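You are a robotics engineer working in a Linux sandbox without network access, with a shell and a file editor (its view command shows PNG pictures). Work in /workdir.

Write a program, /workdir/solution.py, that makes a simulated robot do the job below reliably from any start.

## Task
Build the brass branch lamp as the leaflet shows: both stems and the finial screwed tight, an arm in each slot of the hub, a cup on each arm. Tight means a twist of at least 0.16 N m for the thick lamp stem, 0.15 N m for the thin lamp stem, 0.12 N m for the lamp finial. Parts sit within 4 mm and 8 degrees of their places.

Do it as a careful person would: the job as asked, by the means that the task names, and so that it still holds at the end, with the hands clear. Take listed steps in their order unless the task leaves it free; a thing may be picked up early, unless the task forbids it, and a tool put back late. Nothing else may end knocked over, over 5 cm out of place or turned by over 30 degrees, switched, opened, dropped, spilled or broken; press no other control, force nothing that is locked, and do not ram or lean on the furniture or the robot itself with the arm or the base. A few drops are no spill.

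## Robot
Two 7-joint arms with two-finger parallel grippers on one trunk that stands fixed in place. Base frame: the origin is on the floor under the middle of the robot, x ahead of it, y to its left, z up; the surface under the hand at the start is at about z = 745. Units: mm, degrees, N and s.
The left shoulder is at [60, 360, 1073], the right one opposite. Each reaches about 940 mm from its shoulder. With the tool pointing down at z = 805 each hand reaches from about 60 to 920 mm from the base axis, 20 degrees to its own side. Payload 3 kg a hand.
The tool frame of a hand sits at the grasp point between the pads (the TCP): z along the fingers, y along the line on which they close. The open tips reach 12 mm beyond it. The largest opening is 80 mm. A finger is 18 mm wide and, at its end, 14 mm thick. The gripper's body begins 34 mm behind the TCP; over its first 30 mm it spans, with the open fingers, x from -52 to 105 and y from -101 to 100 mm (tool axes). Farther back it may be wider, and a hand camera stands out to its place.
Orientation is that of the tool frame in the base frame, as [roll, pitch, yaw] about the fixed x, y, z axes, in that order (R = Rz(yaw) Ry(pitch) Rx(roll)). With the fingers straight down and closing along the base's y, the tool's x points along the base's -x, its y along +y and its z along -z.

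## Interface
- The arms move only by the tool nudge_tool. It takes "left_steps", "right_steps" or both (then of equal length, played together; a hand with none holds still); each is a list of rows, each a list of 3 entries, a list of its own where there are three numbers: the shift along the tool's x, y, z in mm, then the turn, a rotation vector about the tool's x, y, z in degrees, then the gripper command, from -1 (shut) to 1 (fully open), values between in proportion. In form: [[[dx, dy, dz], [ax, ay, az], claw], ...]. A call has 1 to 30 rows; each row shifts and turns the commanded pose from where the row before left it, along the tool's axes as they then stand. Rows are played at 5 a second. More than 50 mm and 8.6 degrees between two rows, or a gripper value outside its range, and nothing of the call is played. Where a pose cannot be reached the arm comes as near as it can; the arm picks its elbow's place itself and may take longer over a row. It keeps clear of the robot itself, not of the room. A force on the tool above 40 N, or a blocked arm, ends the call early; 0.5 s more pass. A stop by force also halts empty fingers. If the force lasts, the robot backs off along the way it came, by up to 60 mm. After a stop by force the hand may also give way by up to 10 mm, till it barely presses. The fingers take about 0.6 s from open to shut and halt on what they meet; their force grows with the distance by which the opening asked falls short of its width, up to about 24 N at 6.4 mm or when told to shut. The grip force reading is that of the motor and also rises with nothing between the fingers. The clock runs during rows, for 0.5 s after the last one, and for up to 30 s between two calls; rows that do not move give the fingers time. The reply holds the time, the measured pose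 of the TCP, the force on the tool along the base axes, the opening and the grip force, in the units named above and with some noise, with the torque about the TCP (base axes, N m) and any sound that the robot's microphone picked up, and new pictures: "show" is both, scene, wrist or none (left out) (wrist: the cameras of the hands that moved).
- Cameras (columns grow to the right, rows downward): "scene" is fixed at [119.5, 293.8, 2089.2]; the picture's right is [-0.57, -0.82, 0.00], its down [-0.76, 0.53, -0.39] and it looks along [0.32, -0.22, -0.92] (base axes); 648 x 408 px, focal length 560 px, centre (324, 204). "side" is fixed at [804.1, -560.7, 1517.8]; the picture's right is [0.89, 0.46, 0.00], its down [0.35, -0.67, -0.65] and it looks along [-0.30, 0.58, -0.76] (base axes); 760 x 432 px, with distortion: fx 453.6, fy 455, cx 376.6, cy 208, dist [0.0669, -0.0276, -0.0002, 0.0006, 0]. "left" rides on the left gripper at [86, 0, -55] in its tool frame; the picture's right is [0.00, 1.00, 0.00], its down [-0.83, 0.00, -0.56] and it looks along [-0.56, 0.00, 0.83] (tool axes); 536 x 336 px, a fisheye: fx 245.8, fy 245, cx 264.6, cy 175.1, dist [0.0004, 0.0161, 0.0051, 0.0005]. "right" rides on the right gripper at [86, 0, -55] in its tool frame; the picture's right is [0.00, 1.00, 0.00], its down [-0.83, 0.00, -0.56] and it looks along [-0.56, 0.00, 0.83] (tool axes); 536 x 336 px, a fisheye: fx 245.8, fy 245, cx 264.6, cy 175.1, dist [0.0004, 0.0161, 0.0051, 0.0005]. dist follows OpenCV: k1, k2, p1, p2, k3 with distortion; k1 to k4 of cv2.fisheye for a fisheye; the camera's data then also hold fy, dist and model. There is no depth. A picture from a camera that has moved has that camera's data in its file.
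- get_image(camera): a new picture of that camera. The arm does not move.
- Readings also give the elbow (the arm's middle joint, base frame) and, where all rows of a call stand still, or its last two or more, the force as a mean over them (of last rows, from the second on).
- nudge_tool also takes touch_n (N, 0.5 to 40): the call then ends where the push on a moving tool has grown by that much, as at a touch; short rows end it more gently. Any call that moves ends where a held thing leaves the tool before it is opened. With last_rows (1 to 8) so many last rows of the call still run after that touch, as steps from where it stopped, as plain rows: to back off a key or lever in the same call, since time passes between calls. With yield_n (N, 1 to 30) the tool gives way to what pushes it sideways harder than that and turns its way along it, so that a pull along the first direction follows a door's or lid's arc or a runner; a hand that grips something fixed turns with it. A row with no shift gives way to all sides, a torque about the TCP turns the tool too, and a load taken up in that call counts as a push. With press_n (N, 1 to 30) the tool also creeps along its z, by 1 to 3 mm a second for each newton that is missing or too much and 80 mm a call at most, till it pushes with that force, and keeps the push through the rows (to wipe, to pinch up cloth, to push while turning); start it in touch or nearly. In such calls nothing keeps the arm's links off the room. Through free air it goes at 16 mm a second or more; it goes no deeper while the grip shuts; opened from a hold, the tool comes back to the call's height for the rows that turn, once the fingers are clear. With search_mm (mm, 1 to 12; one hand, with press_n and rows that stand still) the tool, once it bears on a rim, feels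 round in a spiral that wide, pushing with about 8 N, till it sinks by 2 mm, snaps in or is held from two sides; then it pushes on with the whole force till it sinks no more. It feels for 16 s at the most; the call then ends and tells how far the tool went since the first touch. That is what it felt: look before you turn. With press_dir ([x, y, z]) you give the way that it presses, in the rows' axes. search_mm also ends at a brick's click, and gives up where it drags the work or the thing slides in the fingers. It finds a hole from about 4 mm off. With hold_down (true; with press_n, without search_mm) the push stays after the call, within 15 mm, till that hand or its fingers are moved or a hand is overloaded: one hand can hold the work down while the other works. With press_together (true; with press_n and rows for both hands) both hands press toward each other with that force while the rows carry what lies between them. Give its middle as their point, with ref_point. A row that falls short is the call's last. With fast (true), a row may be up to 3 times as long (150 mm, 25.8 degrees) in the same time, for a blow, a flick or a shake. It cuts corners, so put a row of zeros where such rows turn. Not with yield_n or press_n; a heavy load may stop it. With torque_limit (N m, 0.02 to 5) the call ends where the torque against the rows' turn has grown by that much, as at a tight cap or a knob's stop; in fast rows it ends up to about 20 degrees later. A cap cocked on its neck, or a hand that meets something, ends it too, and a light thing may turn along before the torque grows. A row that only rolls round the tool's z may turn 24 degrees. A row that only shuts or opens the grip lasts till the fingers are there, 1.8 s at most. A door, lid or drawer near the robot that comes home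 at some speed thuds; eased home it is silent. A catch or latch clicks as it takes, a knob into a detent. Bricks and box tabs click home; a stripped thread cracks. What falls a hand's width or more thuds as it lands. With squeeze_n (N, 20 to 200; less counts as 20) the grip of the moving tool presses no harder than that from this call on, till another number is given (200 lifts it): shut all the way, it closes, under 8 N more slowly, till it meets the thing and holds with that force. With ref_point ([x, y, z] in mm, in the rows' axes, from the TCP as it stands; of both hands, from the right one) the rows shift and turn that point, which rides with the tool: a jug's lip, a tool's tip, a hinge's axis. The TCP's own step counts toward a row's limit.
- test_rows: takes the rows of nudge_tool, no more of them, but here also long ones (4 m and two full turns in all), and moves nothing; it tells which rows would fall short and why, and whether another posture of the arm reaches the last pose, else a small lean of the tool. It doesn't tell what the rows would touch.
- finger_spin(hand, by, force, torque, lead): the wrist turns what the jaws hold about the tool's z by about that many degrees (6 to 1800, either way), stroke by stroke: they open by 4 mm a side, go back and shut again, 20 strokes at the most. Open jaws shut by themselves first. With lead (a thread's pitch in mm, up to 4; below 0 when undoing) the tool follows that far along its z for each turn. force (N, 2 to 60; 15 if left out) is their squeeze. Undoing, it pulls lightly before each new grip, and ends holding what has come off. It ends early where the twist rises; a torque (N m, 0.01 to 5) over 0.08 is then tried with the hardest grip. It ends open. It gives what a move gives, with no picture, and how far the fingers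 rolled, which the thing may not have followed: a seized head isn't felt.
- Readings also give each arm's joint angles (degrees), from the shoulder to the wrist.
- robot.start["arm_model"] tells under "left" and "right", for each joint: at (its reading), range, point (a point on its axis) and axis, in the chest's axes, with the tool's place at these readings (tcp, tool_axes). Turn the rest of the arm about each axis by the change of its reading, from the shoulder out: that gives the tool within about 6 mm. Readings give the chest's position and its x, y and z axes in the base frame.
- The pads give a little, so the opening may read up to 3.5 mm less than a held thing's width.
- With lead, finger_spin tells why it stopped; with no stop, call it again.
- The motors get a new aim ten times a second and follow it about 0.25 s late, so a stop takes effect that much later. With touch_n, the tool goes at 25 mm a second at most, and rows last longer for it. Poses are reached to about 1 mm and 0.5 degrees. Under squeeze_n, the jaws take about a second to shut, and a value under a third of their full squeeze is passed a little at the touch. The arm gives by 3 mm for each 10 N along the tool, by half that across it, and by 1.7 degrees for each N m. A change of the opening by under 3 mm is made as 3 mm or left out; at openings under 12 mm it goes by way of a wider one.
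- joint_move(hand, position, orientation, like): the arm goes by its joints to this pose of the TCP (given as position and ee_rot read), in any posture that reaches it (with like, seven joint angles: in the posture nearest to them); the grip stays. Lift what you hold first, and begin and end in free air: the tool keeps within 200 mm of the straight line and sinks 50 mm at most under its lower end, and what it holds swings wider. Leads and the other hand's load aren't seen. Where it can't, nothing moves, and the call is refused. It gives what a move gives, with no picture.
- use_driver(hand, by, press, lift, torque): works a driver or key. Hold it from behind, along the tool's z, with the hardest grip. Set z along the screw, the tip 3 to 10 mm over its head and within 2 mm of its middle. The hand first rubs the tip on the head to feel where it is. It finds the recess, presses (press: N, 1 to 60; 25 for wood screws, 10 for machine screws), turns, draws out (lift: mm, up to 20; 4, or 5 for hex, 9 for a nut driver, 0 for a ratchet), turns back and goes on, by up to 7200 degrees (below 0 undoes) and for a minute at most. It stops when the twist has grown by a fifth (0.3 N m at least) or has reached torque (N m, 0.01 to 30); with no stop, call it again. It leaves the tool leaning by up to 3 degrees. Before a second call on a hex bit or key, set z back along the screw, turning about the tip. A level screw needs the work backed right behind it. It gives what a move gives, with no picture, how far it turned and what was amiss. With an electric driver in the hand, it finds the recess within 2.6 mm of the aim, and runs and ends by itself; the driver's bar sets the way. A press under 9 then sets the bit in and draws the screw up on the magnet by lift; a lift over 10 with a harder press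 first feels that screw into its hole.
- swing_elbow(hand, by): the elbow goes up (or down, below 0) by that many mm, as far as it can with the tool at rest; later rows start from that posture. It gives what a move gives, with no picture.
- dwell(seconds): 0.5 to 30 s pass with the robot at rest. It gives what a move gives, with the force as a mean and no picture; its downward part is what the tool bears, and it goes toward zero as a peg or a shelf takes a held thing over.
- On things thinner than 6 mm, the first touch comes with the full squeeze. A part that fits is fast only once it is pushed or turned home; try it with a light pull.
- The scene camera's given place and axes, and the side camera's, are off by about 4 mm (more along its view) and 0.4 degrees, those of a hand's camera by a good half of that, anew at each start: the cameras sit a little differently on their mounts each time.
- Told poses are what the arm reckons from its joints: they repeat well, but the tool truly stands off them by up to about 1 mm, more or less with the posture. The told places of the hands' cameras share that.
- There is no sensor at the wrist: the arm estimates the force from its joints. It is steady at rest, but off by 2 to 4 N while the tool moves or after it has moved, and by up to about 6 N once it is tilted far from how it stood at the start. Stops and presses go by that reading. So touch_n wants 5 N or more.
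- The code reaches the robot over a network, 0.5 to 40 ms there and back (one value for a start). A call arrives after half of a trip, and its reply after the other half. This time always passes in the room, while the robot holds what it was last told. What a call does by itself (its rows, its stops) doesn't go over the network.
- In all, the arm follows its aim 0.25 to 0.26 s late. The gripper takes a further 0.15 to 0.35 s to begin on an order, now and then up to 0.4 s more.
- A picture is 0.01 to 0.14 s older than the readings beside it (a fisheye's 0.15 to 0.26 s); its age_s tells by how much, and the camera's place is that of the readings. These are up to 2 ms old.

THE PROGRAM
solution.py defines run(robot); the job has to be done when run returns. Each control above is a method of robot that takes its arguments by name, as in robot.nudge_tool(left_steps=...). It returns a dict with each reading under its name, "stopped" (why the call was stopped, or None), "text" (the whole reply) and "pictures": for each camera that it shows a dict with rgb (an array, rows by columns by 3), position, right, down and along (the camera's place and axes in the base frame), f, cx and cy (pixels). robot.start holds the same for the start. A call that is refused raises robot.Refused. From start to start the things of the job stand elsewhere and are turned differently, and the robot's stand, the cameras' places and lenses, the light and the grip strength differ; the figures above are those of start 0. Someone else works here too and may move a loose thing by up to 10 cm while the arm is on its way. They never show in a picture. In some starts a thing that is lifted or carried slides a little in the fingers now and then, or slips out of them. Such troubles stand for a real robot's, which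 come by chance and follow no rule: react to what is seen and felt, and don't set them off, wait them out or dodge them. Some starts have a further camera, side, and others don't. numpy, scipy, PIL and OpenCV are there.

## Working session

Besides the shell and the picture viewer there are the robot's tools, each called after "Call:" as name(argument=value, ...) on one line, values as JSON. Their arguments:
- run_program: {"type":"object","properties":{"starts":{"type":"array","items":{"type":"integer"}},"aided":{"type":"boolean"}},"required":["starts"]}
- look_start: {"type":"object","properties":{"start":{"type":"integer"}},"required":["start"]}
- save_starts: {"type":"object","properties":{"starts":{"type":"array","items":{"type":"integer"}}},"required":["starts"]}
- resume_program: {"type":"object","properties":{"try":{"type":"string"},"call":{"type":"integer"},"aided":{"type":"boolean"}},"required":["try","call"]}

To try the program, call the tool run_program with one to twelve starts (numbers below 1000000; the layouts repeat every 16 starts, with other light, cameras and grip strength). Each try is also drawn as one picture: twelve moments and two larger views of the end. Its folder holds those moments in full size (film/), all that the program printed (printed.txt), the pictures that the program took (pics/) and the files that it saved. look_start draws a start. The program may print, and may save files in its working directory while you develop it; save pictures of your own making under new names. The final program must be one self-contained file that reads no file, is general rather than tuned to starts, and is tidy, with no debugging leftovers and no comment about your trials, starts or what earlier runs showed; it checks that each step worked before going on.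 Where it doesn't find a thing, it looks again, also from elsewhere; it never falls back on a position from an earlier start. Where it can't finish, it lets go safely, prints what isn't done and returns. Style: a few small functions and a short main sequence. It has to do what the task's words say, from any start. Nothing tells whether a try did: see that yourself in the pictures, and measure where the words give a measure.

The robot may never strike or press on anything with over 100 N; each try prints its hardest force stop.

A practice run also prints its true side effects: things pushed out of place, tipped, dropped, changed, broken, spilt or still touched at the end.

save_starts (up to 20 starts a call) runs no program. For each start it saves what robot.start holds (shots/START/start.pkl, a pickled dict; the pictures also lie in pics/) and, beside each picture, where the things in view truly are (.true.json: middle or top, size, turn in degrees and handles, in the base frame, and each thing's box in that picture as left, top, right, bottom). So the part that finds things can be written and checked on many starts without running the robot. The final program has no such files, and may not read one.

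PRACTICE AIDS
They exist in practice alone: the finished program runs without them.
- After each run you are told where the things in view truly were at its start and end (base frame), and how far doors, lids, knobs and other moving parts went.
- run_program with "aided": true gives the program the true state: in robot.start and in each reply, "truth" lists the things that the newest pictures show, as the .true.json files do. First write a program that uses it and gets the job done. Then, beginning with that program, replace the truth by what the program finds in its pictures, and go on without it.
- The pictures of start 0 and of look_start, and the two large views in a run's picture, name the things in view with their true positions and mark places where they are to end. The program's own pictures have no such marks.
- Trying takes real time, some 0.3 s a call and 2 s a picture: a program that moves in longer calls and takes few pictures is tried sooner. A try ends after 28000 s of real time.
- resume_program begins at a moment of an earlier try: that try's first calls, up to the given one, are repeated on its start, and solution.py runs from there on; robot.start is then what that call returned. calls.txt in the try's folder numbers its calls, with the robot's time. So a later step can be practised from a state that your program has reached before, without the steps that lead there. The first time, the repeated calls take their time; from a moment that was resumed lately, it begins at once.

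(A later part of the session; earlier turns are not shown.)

Call:
run_program(starts=[16,17,18,20,22,23,24,25,26,28,30,31], aided=true)

```text
start 16: the program ran to its end; ended at 37 s after 26 calls; force stops 0; side effects: none; picture: runs/026_start16/film.png
truly, at the start (base frame, mm): slotted lamp hub middle [741.0, -61.0, 764.0], turned -90.0 degrees; lamp arm middle [541.0, 164.0, 758.0], turned 100.0 degrees; lamp arm middle [606.0, 277.0, 776.0], turned -90.0 degrees; lamp arm middle [661.0, 277.0, 776.0], turned -90.0 degrees; lamp arm middle [716.0, 277.0, 776.0], turned -90.0 degrees; lamp arm middle [771.0, 277.0, 776.0], turned -90.0 degrees; wick cup middle [539.0, -208.0, 766.0], turned 165.0 degrees; wick cup middle [651.0, -226.0, 766.0], turned 109.0 degrees; wick cup middle [737.0, -251.0, 766.0], turned -107.0 degrees; wick cup middle [551.0, -275.0, 766.0], turned -159.0 degrees; wick cup middle [737.0, -127.0, 766.0], turned 16.0 degrees; top dish middle [597.0, 439.0, 765.0], turned -173.0 degrees; thick lamp stem middle [624.0, -163.0, 770.0], turned 11.0 degrees; thin lamp stem middle [571.0, -40.0, 765.0], turned -154.0 degrees; lamp finial middle [559.0, -95.0, 765.0], turned 66.0 degrees; lamp foot middle [691.0, 79.0, 773.0], turned -90.0 degrees
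truly, at the end (base frame, mm): slotted lamp hub middle [741.0, -61.0, 764.0], turned -90.0 degrees; lamp arm middle [541.0, 164.0, 758.0], turned 100.0 degrees; lamp arm middle [606.0, 277.0, 776.0], turned -90.0 degrees; lamp arm middle [661.0, 277.0, 776.0], turned -90.0 degrees; lamp arm middle [716.0, 277.0, 776.0], turned -90.0 degrees; lamp arm middle [771.0, 277.0, 776.0], turned -90.0 degrees; wick cup middle [539.0, -208.0, 766.0], turned 165.0 degrees; wick cup middle [651.0, -226.0, 766.0], turned 109.0 degrees; wick cup middle [737.0, -251.0, 766.0], turned -107.0 degrees; wick cup middle [551.0, -275.0, 766.0], turned -159.0 degrees; wick cup middle [737.0, -127.0, 766.0], turned 16.0 degrees; top dish middle [597.0, 439.0, 765.0], turned -173.0 degrees; thick lamp stem middle [624.0, -163.0, 770.0], turned 11.0 degrees; thin lamp stem middle [571.0, -40.0, 765.0], turned -154.0 degrees; lamp finial middle [559.0, -95.0, 765.0], turned 66.0 degrees; lamp foot middle [691.0, 79.0, 773.0], turned -90.0 degrees
1 15

start 17: the program ran to its end; ended at 36 s after 26 calls; force stops 0; side effects: none; picture: runs/026_start17/film.png
truly, at the start (base frame, mm): slotted lamp hub middle [765.0, -100.0, 764.0], turned -170.0 degrees; lamp arm middle [545.0, 289.0, 767.0], turned 162.0 degrees; lamp arm middle [548.0, 217.0, 758.0], turned -156.0 degrees; lamp arm middle [520.0, 75.0, 756.0], turned 17.0 degrees; lamp arm middle [716.0, 277.0, 776.0], turned -90.0 degrees; lamp arm middle [790.0, 281.0, 758.0], turned -119.0 degrees; wick cup middle [516.0, -134.0, 766.0], turned -103.0 degrees; wick cup middle [744.0, -269.0, 766.0], turned 166.0 degrees; wick cup middle [536.0, -44.0, 766.0], turned 116.0 degrees; wick cup middle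 [529.0, -271.0, 766.0], turned -35.0 degrees; wick cup middle [621.0, -284.0, 766.0], turned -29.0 degrees; top dish middle [562.0, 411.0, 765.0], turned 157.0 degrees; thick lamp stem middle [612.0, -179.0, 770.0], turned 131.0 degrees; thin lamp stem middle [675.0, -120.0, 765.0], turned -57.0 degrees; lamp finial middle [603.0, -79.0, 765.0], turned 67.0 degrees; lamp foot middle [691.0, 79.0, 773.0], turned -90.0 degrees
truly, at the end (base frame, mm): slotted lamp hub middle [765.0, -100.0, 764.0], turned -170.0 degrees; lamp arm middle [545.0, 289.0, 767.0], turned 162.0 degrees; lamp arm middle [548.0, 217.0, 758.0], turned -156.0 degrees; lamp arm middle [520.0, 75.0, 756.0], turned 17.0 degrees; lamp arm middle [716.0, 277.0, 776.0], turned -90.0 degrees; lamp arm middle [790.0, 281.0, 758.0], turned -119.0 degrees; wick cup middle [516.0, -134.0, 766.0], turned -103.0 degrees; wick cup middle [744.0, -269.0, 766.0], turned 166.0 degrees; wick cup middle [536.0, -44.0, 766.0], turned 116.0 degrees; wick cup middle [529.0, -271.0, 766.0], turned -35.0 degrees; wick cup middle [621.0, -284.0, 766.0], turned -29.0 degrees; top dish middle [562.0, 411.0, 765.0], turned 157.0 degrees; thick lamp stem middle [612.0, -179.0, 770.0], turned 131.0 degrees; thin lamp stem middle [675.0, -120.0, 765.0], turned -57.0 degrees; lamp finial middle [603.0, -79.0, 765.0], turned 67.0 degrees; lamp foot middle [691.0, 79.0, 773.0], turned -90.0 degrees
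1 15

start 18: the program ran to its end; ended at 37 s after 26 calls; force stops 0; side effects: none; picture: runs/026_start18/film.png
truly, at the start (base frame, mm): slotted lamp hub middle [524.0, -46.0, 764.0], turned -16.0 degrees; lamp arm middle [524.0, 382.0, 755.0], turned -123.0 degrees; lamp arm middle [543.0, 177.0, 758.0], turned -135.0 degrees; lamp arm middle [661.0, 327.0, 776.0], turned -90.0 degrees; lamp arm middle [716.0, 327.0, 776.0], turned -90.0 degrees; lamp arm middle [586.0, 261.0, 758.0], turned -147.0 degrees; wick cup middle [514.0, -148.0, 766.0], turned -5.0 degrees; wick cup middle [739.0, -238.0, 766.0], turned 48.0 degrees; wick cup middle [761.0, -1.0, 766.0], turned 45.0 degrees; wick cup middle [746.0, -144.0, 766.0], turned 47.0 degrees; wick cup middle [666.0, -225.0, 766.0], turned -86.0 degrees; top dish middle [599.0, 495.0, 765.0], turned -148.0 degrees; thick lamp stem middle [533.0, -212.0, 770.0], turned 53.0 degrees; thin lamp stem middle [663.0, -46.0, 765.0], turned 154.0 degrees; lamp finial middle [622.0, -6.0, 765.0], turned -130.0 degrees; lamp foot middle [691.0, 129.0, 773.0], turned -90.0 degrees
truly, at the end (base frame, mm): slotted lamp hub middle [524.0, -46.0, 764.0], turned -16.0 degrees; lamp arm middle [524.0, 382.0, 755.0], turned -123.0 degrees; lamp arm middle [543.0, 177.0, 758.0], turned -135.0 degrees; lamp arm middle [661.0, 327.0, 776.0], turned -90.0 degrees; lamp arm middle [716.0, 327.0, 776.0], turned -90.0 degrees; lamp arm middle [586.0, 261.0, 758.0], turned -147.0 degrees; wick cup middle [514.0, -148.0, 766.0], turned -5.0 degrees; wick cup middle [739.0, -238.0, 766.0], turned 48.0 degrees; wick cup middle [761.0, -1.0, 766.0], turned 45.0 degrees; wick cup middle [746.0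, -144.0, 766.0], turned 47.0 degrees; wick cup middle [666.0, -225.0, 766.0], turned -86.0 degrees; top dish middle [599.0, 495.0, 765.0], turned -148.0 degrees; thick lamp stem middle [533.0, -212.0, 770.0], turned 53.0 degrees; thin lamp stem middle [663.0, -46.0, 765.0], turned 154.0 degrees; lamp finial middle [622.0, -6.0, 765.0], turned -130.0 degrees; lamp foot middle [691.0, 129.0, 773.0], turned -90.0 degrees
1 15

start 20: the program ran to its end; ended at 40 s after 26 calls; force stops 0; side effects: none; picture: runs/026_start20/film.png
truly, at the start (base frame, mm): slotted lamp hub middle [597.0, -61.0, 764.0], turned 156.0 degrees; lamp arm middle [417.0, 283.0, 758.0], turned 120.0 degrees; lamp arm middle [486.0, 315.0, 778.0], turned 176.0 degrees; lamp arm middle [634.0, 333.0, 774.0], turned -40.0 degrees; lamp arm middle [462.0, 247.0, 758.0], turned -95.0 degrees; lamp arm middle [486.0, 149.0, 758.0], turned -149.0 degrees; wick cup middle [426.0, -167.0, 766.0], turned -157.0 degrees; wick cup middle [542.0, -149.0, 766.0], turned 69.0 degrees; wick cup middle [661.0, -164.0, 766.0], turned 123.0 degrees; wick cup middle [501.0, -271.0, 766.0], turned -90.0 degrees; wick cup middle [553.0, -232.0, 766.0], turned -76.0 degrees; top dish middle [522.0, 389.0, 765.0], turned 82.0 degrees; thick lamp stem middle [614.0, -272.0, 770.0], turned -52.0 degrees; thin lamp stem middle [531.0, -111.0, 800.0], turned -90.0 degrees; lamp finial middle [429.0, -47.0, 765.0], turned -178.0 degrees; lamp foot middle [591.0, 79.0, 773.0], turned -90.0 degrees
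truly, at the end (base frame, mm): slotted lamp hub middle [597.0, -61.0, 764.0], turned 156.0 degrees; lamp arm middle [417.0, 283.0, 758.0], turned 120.0 degrees; lamp arm middle [486.0, 315.0, 778.0], turned 176.0 degrees; lamp arm middle [634.0, 333.0, 774.0], turned -40.0 degrees; lamp arm middle [462.0, 247.0, 758.0], turned -95.0 degrees; lamp arm middle [486.0, 149.0, 758.0], turned -149.0 degrees; wick cup middle [426.0, -167.0, 766.0], turned -157.0 degrees; wick cup middle [542.0, -149.0, 766.0], turned 69.0 degrees; wick cup middle [661.0, -164.0, 766.0], turned 123.0 degrees; wick cup middle [501.0, -271.0, 766.0], turned -90.0 degrees; wick cup middle [553.0, -232.0, 766.0], turned -76.0 degrees; top dish middle [522.0, 389.0, 765.0], turned 82.0 degrees; thick lamp stem middle [614.0, -272.0, 770.0], turned -52.0 degrees; thin lamp stem middle [531.0, -111.0, 800.0], turned -90.0 degrees; lamp finial middle [429.0, -47.0, 765.0], turned -178.0 degrees; lamp foot middle [591.0, 79.0, 773.0], turned -90.0 degrees
1 15

start 22: the program ran to its end; ended at 36 s after 25 calls; force stops 0; side effects: none; picture: runs/026_start22/film.png
truly, at the start (base frame, mm): slotted lamp hub middle [651.0, -122.0, 764.0], turned 92.0 degrees; lamp arm middle [458.0, 125.0, 754.0], turned -1.0 degrees; lamp arm middle [695.0, 320.0, 758.0], turned -4.0 degrees; lamp arm middle [474.0, 53.0, 758.0], turned -85.0 degrees; lamp arm middle [666.0, 227.0, 776.0], turned -90.0 degrees; lamp arm middle [721.0, 227.0, 776.0], turned -90.0 degrees; wick cup middle [462.0, -206.0, 766.0], turned 14.0 degrees; wick cup middle [591.0, -241.0, 766.0], turned -90.0 degrees; wick cup middle [703.0, -220.0, 766.0], turned 149.0 degrees; wick cup middle [472.0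, -297.0, 766.0], turned -138.0 degrees; wick cup middle [631.0, -321.0, 766.0], turned -90.0 degrees; top dish middle [510.0, 380.0, 765.0], turned -16.0 degrees; thick lamp stem middle [555.0, -292.0, 770.0], turned 100.0 degrees; thin lamp stem middle [676.0, -336.0, 765.0], turned 110.0 degrees; lamp finial middle [525.0, -177.0, 765.0], turned 56.0 degrees; lamp foot middle [641.0, 29.0, 773.0], turned -90.0 degrees
truly, at the end (base frame, mm): slotted lamp hub middle [651.0, -122.0, 764.0], turned 92.0 degrees; lamp arm middle [458.0, 125.0, 754.0], turned -1.0 degrees; lamp arm middle [695.0, 320.0, 758.0], turned -4.0 degrees; lamp arm middle [474.0, 53.0, 758.0], turned -85.0 degrees; lamp arm middle [666.0, 227.0, 776.0], turned -90.0 degrees; lamp arm middle [721.0, 227.0, 776.0], turned -90.0 degrees; wick cup middle [462.0, -206.0, 766.0], turned 14.0 degrees; wick cup middle [591.0, -241.0, 766.0], turned -90.0 degrees; wick cup middle [703.0, -220.0, 766.0], turned 149.0 degrees; wick cup middle [472.0, -297.0, 766.0], turned -138.0 degrees; wick cup middle [631.0, -321.0, 766.0], turned -90.0 degrees; top dish middle [510.0, 380.0, 765.0], turned -16.0 degrees; thick lamp stem middle [555.0, -292.0, 770.0], turned 100.0 degrees; thin lamp stem middle [676.0, -336.0, 765.0], turned 110.0 degrees; lamp finial middle [525.0, -177.0, 765.0], turned 56.0 degrees; lamp foot middle [641.0, 29.0, 773.0], turned -90.0 degrees
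1 14

start 23: the program ran to its end; ended at 36 s after 25 calls; force stops 0; side effects: none; picture: runs/026_start23/film.png
truly, at the start (base frame, mm): slotted lamp hub middle [707.0, -79.0, 764.0], turned 45.0 degrees; lamp arm middle [514.0, 225.0, 755.0], turned 36.0 degrees; lamp arm middle [606.0, 277.0, 776.0], turned -90.0 degrees; lamp arm middle [528.0, 177.0, 758.0], turned -99.0 degrees; lamp arm middle [798.0, 431.0, 758.0], turned -140.0 degrees; lamp arm middle [814.0, 265.0, 758.0], turned 117.0 degrees; wick cup middle [535.0, -194.0, 766.0], turned 92.0 degrees; wick cup middle [641.0, -191.0, 766.0], turned -90.0 degrees; wick cup middle [729.0, -166.0, 766.0], turned -25.0 degrees; wick cup middle [564.0, -288.0, 766.0], turned 163.0 degrees; wick cup middle [689.0, -289.0, 766.0], turned -6.0 degrees; top dish middle [578.0, 436.0, 765.0], turned 50.0 degrees; thick lamp stem middle [637.0, -234.0, 770.0], turned 91.0 degrees; thin lamp stem middle [605.0, -42.0, 765.0], turned 45.0 degrees; lamp finial middle [609.0, -101.0, 765.0], turned 141.0 degrees; lamp foot middle [691.0, 79.0, 773.0], turned -90.0 degrees
truly, at the end (base frame, mm): slotted lamp hub middle [707.0, -79.0, 764.0], turned 45.0 degrees; lamp arm middle [514.0, 225.0, 755.0], turned 36.0 degrees; lamp arm middle [606.0, 277.0, 776.0], turned -90.0 degrees; lamp arm middle [528.0, 177.0, 758.0], turned -99.0 degrees; lamp arm middle [798.0, 431.0, 758.0], turned -140.0 degrees; lamp arm middle [814.0, 265.0, 758.0], turned 117.0 degrees; wick cup middle [535.0, -194.0, 766.0], turned 92.0 degrees; wick cup middle [641.0, -191.0, 766.0], turned -90.0 degrees; wick cup middle [729.0, -166.0, 766.0], turned -25.0 degrees; wick cup middle [564.0, -288.0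, 766.0], turned 163.0 degrees; wick cup middle [689.0, -289.0, 766.0], turned -6.0 degrees; top dish middle [578.0, 436.0, 765.0], turned 50.0 degrees; thick lamp stem middle [637.0, -234.0, 770.0], turned 91.0 degrees; thin lamp stem middle [605.0, -42.0, 765.0], turned 45.0 degrees; lamp finial middle [609.0, -101.0, 765.0], turned 141.0 degrees; lamp foot middle [691.0, 79.0, 773.0], turned -90.0 degrees
1 15

start 24: the program ran to its end; ended at 36 s after 25 calls; force stops 0; side effects: none; picture: runs/026_start24/film.png
truly, at the start (base frame, mm): slotted lamp hub middle [705.0, -218.0, 764.0], turned -171.0 degrees; lamp arm middle [465.0, 149.0, 756.0], turned 46.0 degrees; lamp arm middle [739.0, 365.0, 758.0], turned -91.0 degrees; lamp arm middle [517.0, 7.0, 758.0], turned 171.0 degrees; lamp arm middle [487.0, 117.0, 757.0], turned 44.0 degrees; lamp arm middle [721.0, 227.0, 776.0], turned -90.0 degrees; wick cup middle [554.0, -148.0, 766.0], turned -20.0 degrees; wick cup middle [504.0, -332.0, 766.0], turned 49.0 degrees; wick cup middle [462.0, -162.0, 766.0], turned -106.0 degrees; wick cup middle [471.0, -231.0, 766.0], turned -87.0 degrees; wick cup middle [631.0, -321.0, 766.0], turned -90.0 degrees; top dish middle [539.0, 379.0, 765.0], turned -36.0 degrees; thick lamp stem middle [521.0, -101.0, 798.0], turned -90.0 degrees; thin lamp stem middle [673.0, -346.0, 765.0], turned 0.0 degrees; lamp finial middle [580.0, -225.0, 765.0], turned 82.0 degrees; lamp foot middle [641.0, 29.0, 773.0], turned -90.0 degrees
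truly, at the end (base frame, mm): slotted lamp hub middle [705.0, -218.0, 764.0], turned -171.0 degrees; lamp arm middle [465.0, 149.0, 756.0], turned 46.0 degrees; lamp arm middle [739.0, 365.0, 758.0], turned -91.0 degrees; lamp arm middle [517.0, 7.0, 758.0], turned 171.0 degrees; lamp arm middle [487.0, 117.0, 757.0], turned 44.0 degrees; lamp arm middle [721.0, 227.0, 776.0], turned -90.0 degrees; wick cup middle [554.0, -148.0, 766.0], turned -20.0 degrees; wick cup middle [504.0, -332.0, 766.0], turned 49.0 degrees; wick cup middle [462.0, -162.0, 766.0], turned -106.0 degrees; wick cup middle [471.0, -231.0, 766.0], turned -87.0 degrees; wick cup middle [631.0, -321.0, 766.0], turned -90.0 degrees; top dish middle [539.0, 379.0, 765.0], turned -36.0 degrees; thick lamp stem middle [521.0, -101.0, 798.0], turned -90.0 degrees; thin lamp stem middle [673.0, -346.0, 765.0], turned 0.0 degrees; lamp finial middle [580.0, -225.0, 765.0], turned 82.0 degrees; lamp foot middle [641.0, 29.0, 773.0], turned -90.0 degrees
1 15

start 25: the program ran to its end; ended at 35 s after 25 calls; force stops 0; side effects: none; picture: runs/026_start25/film.png
truly, at the start (base frame, mm): slotted lamp hub middle [741.0, -142.0, 764.0], turned -31.0 degrees; lamp arm middle [532.0, 168.0, 758.0], turned 127.0 degrees; lamp arm middle [606.0, 177.0, 776.0], turned -90.0 degrees; lamp arm middle [661.0, 177.0, 776.0], turned -90.0 degrees; lamp arm middle [716.0, 177.0, 776.0], turned -90.0 degrees; lamp arm middle [771.0, 177.0, 776.0], turned -90.0 degrees; wick cup middle [549.0, -309.0, 766.0], turned 79.0 degrees; wick cup middle [762.0, -351.0, 766.0], turned -88.0 degrees; wick cup middle [721.0, -291.0, 766.0], turned -90.0 degrees; wick cup middle [622.0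, -287.0, 766.0], turned -107.0 degrees; wick cup middle [618.0, -142.0, 766.0], turned 170.0 degrees; top dish middle [627.0, 337.0, 765.0], turned -179.0 degrees; thick lamp stem middle [571.0, -151.0, 798.0], turned -90.0 degrees; thin lamp stem middle [603.0, -391.0, 765.0], turned 171.0 degrees; lamp finial middle [757.0, -300.0, 765.0], turned -148.0 degrees; lamp foot middle [691.0, -21.0, 773.0], turned -90.0 degrees
truly, at the end (base frame, mm): slotted lamp hub middle [741.0, -142.0, 764.0], turned -31.0 degrees; lamp arm middle [532.0, 168.0, 758.0], turned 127.0 degrees; lamp arm middle [606.0, 177.0, 776.0], turned -90.0 degrees; lamp arm middle [661.0, 177.0, 776.0], turned -90.0 degrees; lamp arm middle [716.0, 177.0, 776.0], turned -90.0 degrees; lamp arm middle [771.0, 177.0, 776.0], turned -90.0 degrees; wick cup middle [549.0, -309.0, 766.0], turned 79.0 degrees; wick cup middle [762.0, -351.0, 766.0], turned -88.0 degrees; wick cup middle [721.0, -291.0, 766.0], turned -90.0 degrees; wick cup middle [622.0, -287.0, 766.0], turned -107.0 degrees; wick cup middle [618.0, -142.0, 766.0], turned 170.0 degrees; top dish middle [627.0, 337.0, 765.0], turned -179.0 degrees; thick lamp stem middle [571.0, -151.0, 798.0], turned -90.0 degrees; thin lamp stem middle [603.0, -391.0, 765.0], turned 171.0 degrees; lamp finial middle [757.0, -300.0, 765.0], turned -148.0 degrees; lamp foot middle [691.0, -21.0, 773.0], turned -90.0 degrees
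1 15

start 26: the program ran to its end; ended at 37 s after 25 calls; force stops 0; side effects: none; picture: runs/026_start26/film.png
truly, at the start (base frame, mm): slotted lamp hub middle [603.0, -135.0, 764.0], turned -81.0 degrees; lamp arm middle [451.0, 227.0, 776.0], turned -90.0 degrees; lamp arm middle [524.0, 290.0, 758.0], turned -46.0 degrees; lamp arm middle [460.0, 110.0, 758.0], turned 170.0 degrees; lamp arm middle [616.0, 227.0, 776.0], turned -90.0 degrees; lamp arm middle [702.0, 301.0, 758.0], turned -96.0 degrees; wick cup middle [415.0, -299.0, 766.0], turned 100.0 degrees; wick cup middle [541.0, -241.0, 766.0], turned -90.0 degrees; wick cup middle [670.0, -284.0, 766.0], turned -155.0 degrees; wick cup middle [501.0, -321.0, 766.0], turned -90.0 degrees; wick cup middle [518.0, -99.0, 766.0], turned 179.0 degrees; top dish middle [506.0, 379.0, 765.0], turned 86.0 degrees; thick lamp stem middle [453.0, -202.0, 770.0], turned -70.0 degrees; thin lamp stem middle [605.0, -274.0, 765.0], turned 6.0 degrees; lamp finial middle [638.0, -222.0, 765.0], turned 176.0 degrees; lamp foot middle [591.0, 29.0, 773.0], turned -90.0 degrees
truly, at the end (base frame, mm): slotted lamp hub middle [603.0, -135.0, 764.0], turned -81.0 degrees; lamp arm middle [451.0, 227.0, 776.0], turned -90.0 degrees; lamp arm middle [524.0, 290.0, 758.0], turned -46.0 degrees; lamp arm middle [460.0, 110.0, 758.0], turned 170.0 degrees; lamp arm middle [616.0, 227.0, 776.0], turned -90.0 degrees; lamp arm middle [702.0, 301.0, 758.0], turned -96.0 degrees; wick cup middle [415.0, -299.0, 766.0], turned 100.0 degrees; wick cup middle [541.0, -241.0, 766.0], turned -90.0 degrees; wick cup middle [670.0, -284.0, 766.0], turned -155.0 degrees; wick cup middle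 [501.0, -321.0, 766.0], turned -90.0 degrees; wick cup middle [518.0, -99.0, 766.0], turned 179.0 degrees; top dish middle [506.0, 379.0, 765.0], turned 86.0 degrees; thick lamp stem middle [453.0, -202.0, 770.0], turned -70.0 degrees; thin lamp stem middle [605.0, -274.0, 765.0], turned 6.0 degrees; lamp finial middle [638.0, -222.0, 765.0], turned 176.0 degrees; lamp foot middle [591.0, 29.0, 773.0], turned -90.0 degrees
1 15

start 28: the program ran to its end; ended at 38 s after 26 calls; force stops 0; side effects: none; picture: runs/026_start28/film.png
truly, at the start (base frame, mm): slotted lamp hub middle [592.0, -41.0, 764.0], turned 166.0 degrees; lamp arm middle [459.0, 142.0, 758.0], turned -123.0 degrees; lamp arm middle [424.0, 320.0, 757.0], turned -25.0 degrees; lamp arm middle [561.0, 327.0, 776.0], turned -90.0 degrees; lamp arm middle [616.0, 327.0, 776.0], turned -90.0 degrees; lamp arm middle [690.0, 358.0, 767.0], turned -125.0 degrees; wick cup middle [540.0, -160.0, 766.0], turned 67.0 degrees; wick cup middle [417.0, -212.0, 766.0], turned -157.0 degrees; wick cup middle [667.0, -230.0, 766.0], turned 128.0 degrees; wick cup middle [499.0, -233.0, 766.0], turned 134.0 degrees; wick cup middle [630.0, -153.0, 766.0], turned -54.0 degrees; top dish middle [524.0, 452.0, 765.0], turned -154.0 degrees; thick lamp stem middle [475.0, 0.0, 770.0], turned 66.0 degrees; thin lamp stem middle [674.0, -64.0, 765.0], turned 12.0 degrees; lamp finial middle [444.0, -73.0, 765.0], turned 37.0 degrees; lamp foot middle [591.0, 129.0, 773.0], turned -90.0 degrees
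truly, at the end (base frame, mm): slotted lamp hub middle [592.0, -41.0, 764.0], turned 166.0 degrees; lamp arm middle [459.0, 142.0, 758.0], turned -123.0 degrees; lamp arm middle [424.0, 320.0, 757.0], turned -25.0 degrees; lamp arm middle [561.0, 327.0, 776.0], turned -90.0 degrees; lamp arm middle [616.0, 327.0, 776.0], turned -90.0 degrees; lamp arm middle [690.0, 358.0, 767.0], turned -125.0 degrees; wick cup middle [540.0, -160.0, 766.0], turned 67.0 degrees; wick cup middle [417.0, -212.0, 766.0], turned -157.0 degrees; wick cup middle [667.0, -230.0, 766.0], turned 128.0 degrees; wick cup middle [499.0, -233.0, 766.0], turned 134.0 degrees; wick cup middle [630.0, -153.0, 766.0], turned -54.0 degrees; top dish middle [524.0, 452.0, 765.0], turned -154.0 degrees; thick lamp stem middle [475.0, 0.0, 770.0], turned 66.0 degrees; thin lamp stem middle [674.0, -64.0, 765.0], turned 12.0 degrees; lamp finial middle [444.0, -73.0, 765.0], turned 37.0 degrees; lamp foot middle [591.0, 129.0, 773.0], turned -90.0 degrees
1 15

start 30: the program ran to its end; ended at 37 s after 26 calls; force stops 0; side effects: none; picture: runs/026_start30/film.png
truly, at the start (base frame, mm): slotted lamp hub middle [663.0, -46.0, 764.0], turned -65.0 degrees; lamp arm middle [420.0, 213.0, 767.0], turned 97.0 degrees; lamp arm middle [417.0, 132.0, 757.0], turned -57.0 degrees; lamp arm middle [518.0, 279.0, 758.0], turned 9.0 degrees; lamp arm middle [616.0, 277.0, 776.0], turned -90.0 degrees; lamp arm middle [671.0, 277.0, 776.0], turned -90.0 degrees; wick cup middle [440.0, -201.0, 766.0], turned -179.0 degrees; wick cup middle [574.0, -178.0, 766.0], turned 53.0 degrees; wick cup middle [659.0, -179.0, 766.0], turned 45.0 degrees; wick cup middle [475.0,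 -290.0, 766.0], turned 127.0 degrees; wick cup middle [581.0, -271.0, 766.0], turned -90.0 degrees; top dish middle [527.0, 398.0, 765.0], turned -27.0 degrees; thick lamp stem middle [516.0, -38.0, 770.0], turned -121.0 degrees; thin lamp stem middle [593.0, -110.0, 765.0], turned 38.0 degrees; lamp finial middle [664.0, -270.0, 765.0], turned 172.0 degrees; lamp foot middle [591.0, 79.0, 773.0], turned -90.0 degrees
truly, at the end (base frame, mm): slotted lamp hub middle [663.0, -46.0, 764.0], turned -65.0 degrees; lamp arm middle [420.0, 213.0, 767.0], turned 97.0 degrees; lamp arm middle [417.0, 132.0, 757.0], turned -57.0 degrees; lamp arm middle [518.0, 279.0, 758.0], turned 9.0 degrees; lamp arm middle [616.0, 277.0, 776.0], turned -90.0 degrees; lamp arm middle [671.0, 277.0, 776.0], turned -90.0 degrees; wick cup middle [440.0, -201.0, 766.0], turned -179.0 degrees; wick cup middle [574.0, -178.0, 766.0], turned 53.0 degrees; wick cup middle [659.0, -179.0, 766.0], turned 45.0 degrees; wick cup middle [475.0, -290.0, 766.0], turned 127.0 degrees; wick cup middle [581.0, -271.0, 766.0], turned -90.0 degrees; top dish middle [527.0, 398.0, 765.0], turned -27.0 degrees; thick lamp stem middle [516.0, -38.0, 770.0], turned -121.0 degrees; thin lamp stem middle [593.0, -110.0, 765.0], turned 38.0 degrees; lamp finial middle [664.0, -270.0, 765.0], turned 172.0 degrees; lamp foot middle [591.0, 79.0, 773.0], turned -90.0 degrees
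1 15

start 31: the program ran to its end; ended at 37 s after 26 calls; force stops 0; side effects: none; picture: runs/026_start31/film.png
truly, at the start (base frame, mm): slotted lamp hub middle [585.0, -103.0, 764.0], turned 3.0 degrees; lamp arm middle [479.0, 161.0, 758.0], turned 134.0 degrees; lamp arm middle [556.0, 227.0, 776.0], turned -90.0 degrees; lamp arm middle [611.0, 227.0, 776.0], turned -90.0 degrees; lamp arm middle [688.0, 289.0, 758.0], turned 107.0 degrees; lamp arm middle [468.0, 116.0, 756.0], turned -27.0 degrees; wick cup middle [470.0, -339.0, 766.0], turned 165.0 degrees; wick cup middle [696.0, -239.0, 766.0], turned -109.0 degrees; wick cup middle [710.0, -164.0, 766.0], turned -8.0 degrees; wick cup middle [597.0, -183.0, 766.0], turned -97.0 degrees; wick cup middle [687.0, -323.0, 766.0], turned 55.0 degrees; top dish middle [591.0, 359.0, 765.0], turned -90.0 degrees; thick lamp stem middle [518.0, -178.0, 770.0], turned 127.0 degrees; thin lamp stem middle [628.0, -245.0, 765.0], turned 130.0 degrees; lamp finial middle [472.0, -276.0, 765.0], turned 104.0 degrees; lamp foot middle [641.0, 29.0, 773.0], turned -90.0 degrees
truly, at the end (base frame, mm): slotted lamp hub middle [585.0, -103.0, 764.0], turned 3.0 degrees; lamp arm middle [479.0, 161.0, 758.0], turned 134.0 degrees; lamp arm middle [556.0, 227.0, 776.0], turned -90.0 degrees; lamp arm middle [611.0, 227.0, 776.0], turned -90.0 degrees; lamp arm middle [688.0, 289.0, 758.0], turned 107.0 degrees; lamp arm middle [468.0, 116.0, 756.0], turned -27.0 degrees; wick cup middle [470.0, -339.0, 766.0], turned 165.0 degrees; wick cup middle [696.0, -239.0, 766.0], turned -109.0 degrees; wick cup middle [710.0, -164.0, 766.0], turned -8.0 degrees; wick cup middle [597.0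, -183.0, 766.0], turned -97.0 degrees; wick cup middle [687.0, -323.0, 766.0], turned 55.0 degrees; top dish middle [591.0, 359.0, 765.0], turned -90.0 degrees; thick lamp stem middle [518.0, -178.0, 770.0], turned 127.0 degrees; thin lamp stem middle [628.0, -245.0, 765.0], turned 130.0 degrees; lamp finial middle [472.0, -276.0, 765.0], turned 104.0 degrees; lamp foot middle [641.0, 29.0, 773.0], turned -90.0 degrees
1 15
```

```bash
cd /workdir && ls && wc -l src/*.py && cat v/alldiag.txt | head -150
```

```text
alldiag.sh
allmock.sh
build.py
cam.py
dev.py
dev_hand.py
devlog.py
diag.py
exp.py
lg.sh
log.txt
mkresume.py
mock.py
model11.py
mont.py
old
pics
runs
shots
solution.py
src
start0
t1.py
t10.py
t11.py
t2.py
t3.py
t4.py
t5.py
t6.py
t7.py
t8.py
t9.py
tr.py
v
x_first.py
x_jm.py
x_resume.py
x_seq.py
x_survey.py
x_wrap.py
   85 src/a_geom.py
  129 src/b_shapes.py
  155 src/c_vision.py
  143 src/d_search.py
   69 src/e_kin.py
   54 src/f_body.py
  129 src/g_hand.py
  180 src/h_bench.py
  117 src/i_plan.py
  171 src/j_carry.py
  178 src/k_fit.py
  101 src/l_main.py
 1511 total
```

```bash
cd /workdir && cat src/a_geom.py src/b_shapes.py
```

```text
"""Builds the brass branch lamp in the leaflet's order.

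Poses are 4 x 4 matrices in the base frame; lengths are in mm and angles in degrees.
"""
import time
import warnings
from collections import namedtuple
from functools import cache
from itertools import product

import cv2
import numpy as np
from scipy.sparse.csgraph import dijkstra
from scipy.spatial import ConvexHull, cKDTree
from scipy.spatial.distance import cdist
from scipy.spatial.transform import Rotation

X, Y, Z = np.eye(3)
TABLE, BOARD = 745, 753   # heights of the table and of the green board on it


class Trouble(Exception):
    """A step has not worked."""


# ---------------------------------------------------------------- poses

def pose(rotation=np.eye(3), position=(0, 0, 0)):
    rotation, position = np.asarray(rotation, float), np.asarray(position, float)
    out = np.zeros(np.broadcast_shapes(rotation.shape[:-2], position.shape[:-1]) + (4, 4))
    out[..., :3, :3], out[..., :3, 3], out[..., 3, 3] = rotation, position, 1
    return out


def shift(x=0, y=0, z=0):
    return pose(position=np.stack(np.broadcast_arrays(x, y, z), -1))


def turn(axis, angle=1):
    vector = np.multiply.outer(angle, axis)
    matrices = Rotation.from_rotvec(vector.reshape(-1, 3), degrees=True).as_matrix()
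    return pose(matrices.reshape(vector.shape + (3,)))


def inverse(frame):
    return np.linalg.inv(frame)


def apply(frame, points):
    """One point, or rows of points, carried by a pose or by each of many poses."""
    moved = np.asarray(points) @ np.swapaxes(frame[..., :3, :3], -1, -2)
    return moved + (frame[..., :3, 3] if np.ndim(points) == 1 else frame[..., None, :3, 3])


def rotation_vector(frame):
    return Rotation.from_matrix(frame[..., :3, :3]).as_rotvec(degrees=True)


def norm(vectors):
    return np.linalg.norm(vectors, axis=-1)


def gap(a, b):
    """The distance and the angle between two poses."""
    return norm(a[..., :3, 3] - b[..., :3, 3]), norm(rotation_vector(inverse(a) @ b))


def between(a, b, share):
    """The poses at these shares of the straight way from a to b."""
    path = a @ turn(rotation_vector(inverse(a) @ b), share)
    path[..., :3, 3] += np.multiply.outer(share, (b - a)[:3, 3])
    return path


def line(a, b, step=25):
    """Poses from a, left out, straight to b."""
    count = int(np.ceil(max(*np.divide(gap(a, b), (step, 8)), 1)))
    return between(a, b, np.arange(1, count + 1) / count)


def yaws(step):
    return turn(Z, np.arange(0, 360, step))


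DOWN = turn(Y, 180)


# ---------------------------------------------------------------- shapes

def box(xs, ys, zs):
    return np.array([(x, y, z) for x in xs for y in ys for z in zs], float)


def lathe(profile, sides=24):
    """The convex pieces of a turned part, from its radii and heights."""
    run = np.diff(profile, axis=0)
    hollows = 1 + np.flatnonzero(run[:-1, 0] * run[1:, 1] < run[:-1, 1] * run[1:, 0])
    ends, ring = [0, *hollows, len(run)], apply(yaws(360 / sides), X)
    return [np.vstack([r * ring + z * Z for r, z in profile[a:b + 1]]) for a, b in zip(ends, ends[1:])]


def plates(*outlines):
    return [np.array([(x, y, z) for x, z in corners for y in (-2.1, 2.1)]) for corners in outlines]


def skin(pieces, step):
    """Points on the surface of convex pieces, about a step apart."""
    random, points = np.random.default_rng(0), list(pieces)
    for piece in pieces:
        faces = piece[ConvexHull(piece).simplices]
        areas = norm(np.cross(faces[:, 1] - faces[:, 0], faces[:, 2] - faces[:, 0]))
        chosen = random.choice(len(faces), int(3 * areas.sum() / step ** 2), p=areas / areas.sum())
        points.append((random.dirichlet([0.6] * 3, len(chosen))[:, None] @ faces[chosen])[:, 0])
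    points = np.vstack(points)
    return points[np.unique(np.floor(points / step), axis=0, return_index=True)[1]]


class Outline:
    """Convex pieces, as a camera sees them: brass, or dark on brass."""

    def __init__(self, pieces, dark=False):
        self.pieces, self.dark, self.corners = pieces, dark, np.vstack(pieces)
        ends = np.cumsum([len(piece) for piece in pieces])
        self.spans = list(zip([0, *ends], ends))
        self.middle = (self.corners.min(0) + self.corners.max(0)) / 2
        self.outlines = [self]


class Shape(Outline):
    """A kind of part.

    rests:   its attitudes when it lies about; core is a point well inside it
    grasps:  poses of the tool on it and the widths there; seating counts the first ones, which may seat it
    step:    the turn about its axis after which it looks the same
    seat:    how far above its carrier it sits; entry is how far its tip goes into or over the carrier
    thread:  how far it is then screwed down; twist is the torque that it needs, in N m
    """

    def __init__(self, name, pieces, core, rests, grasps, seating=1, step=30, seat=0, entry=0, tip=(0, 0, 0),
                 thread=0, twist=0):
        super().__init__(pieces)
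        self.name, self.core, self.rests, self.step = name, np.array(core, float), rests, step
        self.seat, self.entry, self.tip, self.thread, self.twist = seat, entry, np.array(tip), thread, twist
        self.cloud, self.turns = skin(pieces, 3.5), yaws(step)
        self.grasps, self.widths = (np.array(column) for column in zip(*grasps))
        self.seating = np.arange(len(grasps)) < seating


def leaning(*angles):
    return list(turn(Y, np.array(angles)))


def across(height, width, *leans):
    """Grasps across a turned part: from its top (a lean of 0), its side or its bottom."""
    return [(shift(z=height) @ lean @ DOWN, width) for lean in leaning(*leans)]


def by_faces(x, z, *leans, sides=(0, 180)):
    """Grasps on the two faces of an arm, with the camera toward its tab (side 0) or toward its pin."""
    return [(shift(x, 0, z) @ lean @ turn(Z, side) @ DOWN, 4.2) for lean in leaning(*leans) for side in sides]


def by_edges(x, z, slope, width, *leans):
    """Grasps on two edges of an arm, from either face."""
    return [(shift(x, 0, z) @ turn(Y, slope) @ turn(X, face) @ shift(z=6) @ lean @ turn(Z, side) @ DOWN, width)
            for lean in leaning(*leans) for face in (90, -90) for side in (0, 180)]


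FOOT = Shape("foot", lathe([(65.5, 0), (66.1, 5), (61, 8), (40, 14), (15, 26), (18, 28), (18, 32), (4.5, 32), (4.5, 41)], 48),
             (0, 0, 5), leaning(0), across(38, 36, 0))
THICK = Shape("thick stem", lathe([(17.9, 0), (17.9, 10.6), (9.6, 15.7), (16.1, 23), (16.1, 42.9), (9.1, 51), (16.9, 56.2),
                                   (16.9, 60.2), (3.9, 60.2), (3.9, 89.7)]),
              (0, 0, 30), leaning(0, 90), across(61, 33.8, 0) + across(31, 32.2, -90, -72, 118),
              seat=32, entry=9, thread=5, twist=0.16)
HUB = Shape("hub", lathe([(29.8, 0), (29.8, 20), (28.1, 21.7)], 40),
            (0, 0, 11), leaning(0, 180, 90), [(turn(Z, yaw) @ shift(z=16) @ DOWN, 60) for yaw in (0, 36)]
            + across(6, 60, 180) + across(11, 60, -90, 90), seating=2, step=72, seat=60, entry=30)
THIN = Shape("thin stem", lathe([(11.9, 0), (11.9, 10.5), (7.2, 16.5), (12.2, 23.7), (12.2, 43.5), (6.1, 52.1), (11, 59.3),
                                 (11, 62.5), (3, 62.5), (3, 94.2)]),
             (0, 0, 33), leaning(0, 90), across(66, 22, 0) + across(33, 24.5, -90, -72, 118),
             seat=22, entry=8, thread=6, twist=0.15)
DISH = Shape("dish", lathe([(20.6, 0), (30.7, 7.5), (37, 13.8)], 10) + lathe([(9, 0), (9, 24)]),
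             (0, 0, 10), leaning(0, 180, 162), across(25, 18, 0) + across(7, 70, 180, 162),
             step=36, seat=62, entry=32)
FINIAL = Shape("finial", lathe([(8.8, 0), (8.8, 10.6), (6.2, 13.3), (12.2, 18.4), (12.2, 30), (3.9, 41.2), (1.2, 47.8)]),
               (0, 0, 24), leaning(0, 92), across(29, 24.5, 0) + across(3, 17.6, -90, -75, 118),
               seat=24, entry=8, thread=6, twist=0.12)
CUP = Shape("cup", lathe([(12, 0), (12, 1.6), (6.5, 4), (6.5, 8)]) + lathe([(6.7, 8), (13.5, 12.1), (19.1, 18.9), (22, 26.6)], 10),
            (0, 0, 20), leaning(0, 180, 66), across(26, 42, 0) + across(1, 24, 180, -66, -90, 90),
            step=36, seat=12, entry=10.5)

PIN = shift(x=32)   # where an arm carries its cup
ARM_SEATING = [grasp for x, z, lean in [(13, 1, 20), (11, 1, 24), (10, 1, 28), (8, 2, 33), (6, 3, 40)]
               for grasp in by_faces(x, z, lean, sides=[180])]
ARM = Shape("arm", plates([(-43, -3.9), (-43, -19.3), (-41.4, -22.5), (-34.4, -22.5), (-32.8, -19.3), (-32.8, -3.9)],
                          [(-43, -3.9), (-43, 10.4), (-28.2, 15.5), (-13.3, 10), (-23.9, -3.9)],
                          [(-23.9, -3.9), (-13.3, 10), (4.8, 4.6), (5.5, -12.8), (-10.8, -9.5)],
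                          [(4.8, 4.6), (17.7, 5.5), (21.8, -8.9), (5.5, -12.8)],
                          [(17.7, 5.5), (24.7, 9.5), (37.3, 9.5), (36, 2.2), (21.8, -8.9)])
            + [apply(PIN, piece) for piece in lathe([(7.7, 9.5), (7.7, 12), (3, 12), (3, 20.2), (1.5, 22.4)], 16)],
            (-3, 0, -3), leaning(2, 14) + list(turn(Y, -4) @ turn(X, np.array([90, -90]))),
            ARM_SEATING + by_faces(8, 0, 0, 12) + by_faces(-24, 9, -45, sides=[0]) + by_faces(-36, 3, -100)
            + by_faces(-28, 15, -14) + by_faces(-10, 6, -14)
            + by_edges(-37.9, -21, 90, 9.5, 0, 12, -25) + by_edges(-3, -2, 14, 17.5, 0, -20, 20) + by_edges(12, -3, -9, 16.5, 0)
            + by_edges(-24, 5, 12, 19, 0) + by_edges(32, 22, 90, 6, 0),
            seating=len(ARM_SEATING), step=360, entry=18.6, tip=(-38, 0, -22.5))

SLOTS = Outline(list(apply(yaws(72), box((15.2, 24.8), (-2.05, 2.05), [22]))), dark=True)
HUB.outlines.append(SLOTS)
IN_SLOTS = yaws(72) @ shift(58, 0, 25.9)   # the poses of the arms on the hub
RACK = shift(np.arange(-120, 101, 55), 235, 0)   # the blocks that hold arms, from the board's middle
IN_RACK = RACK @ turn(Z, -90) @ shift(38, 0, 22.7) @ turn(Y, 2)
COLUMN = [THICK, HUB, THIN, DISH, FINIAL]
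KIT = {FOOT: 1, DISH: 1, HUB: 1, THICK: 1, CUP: 5, THIN: 1, ARM: 5, FINIAL: 1}
```

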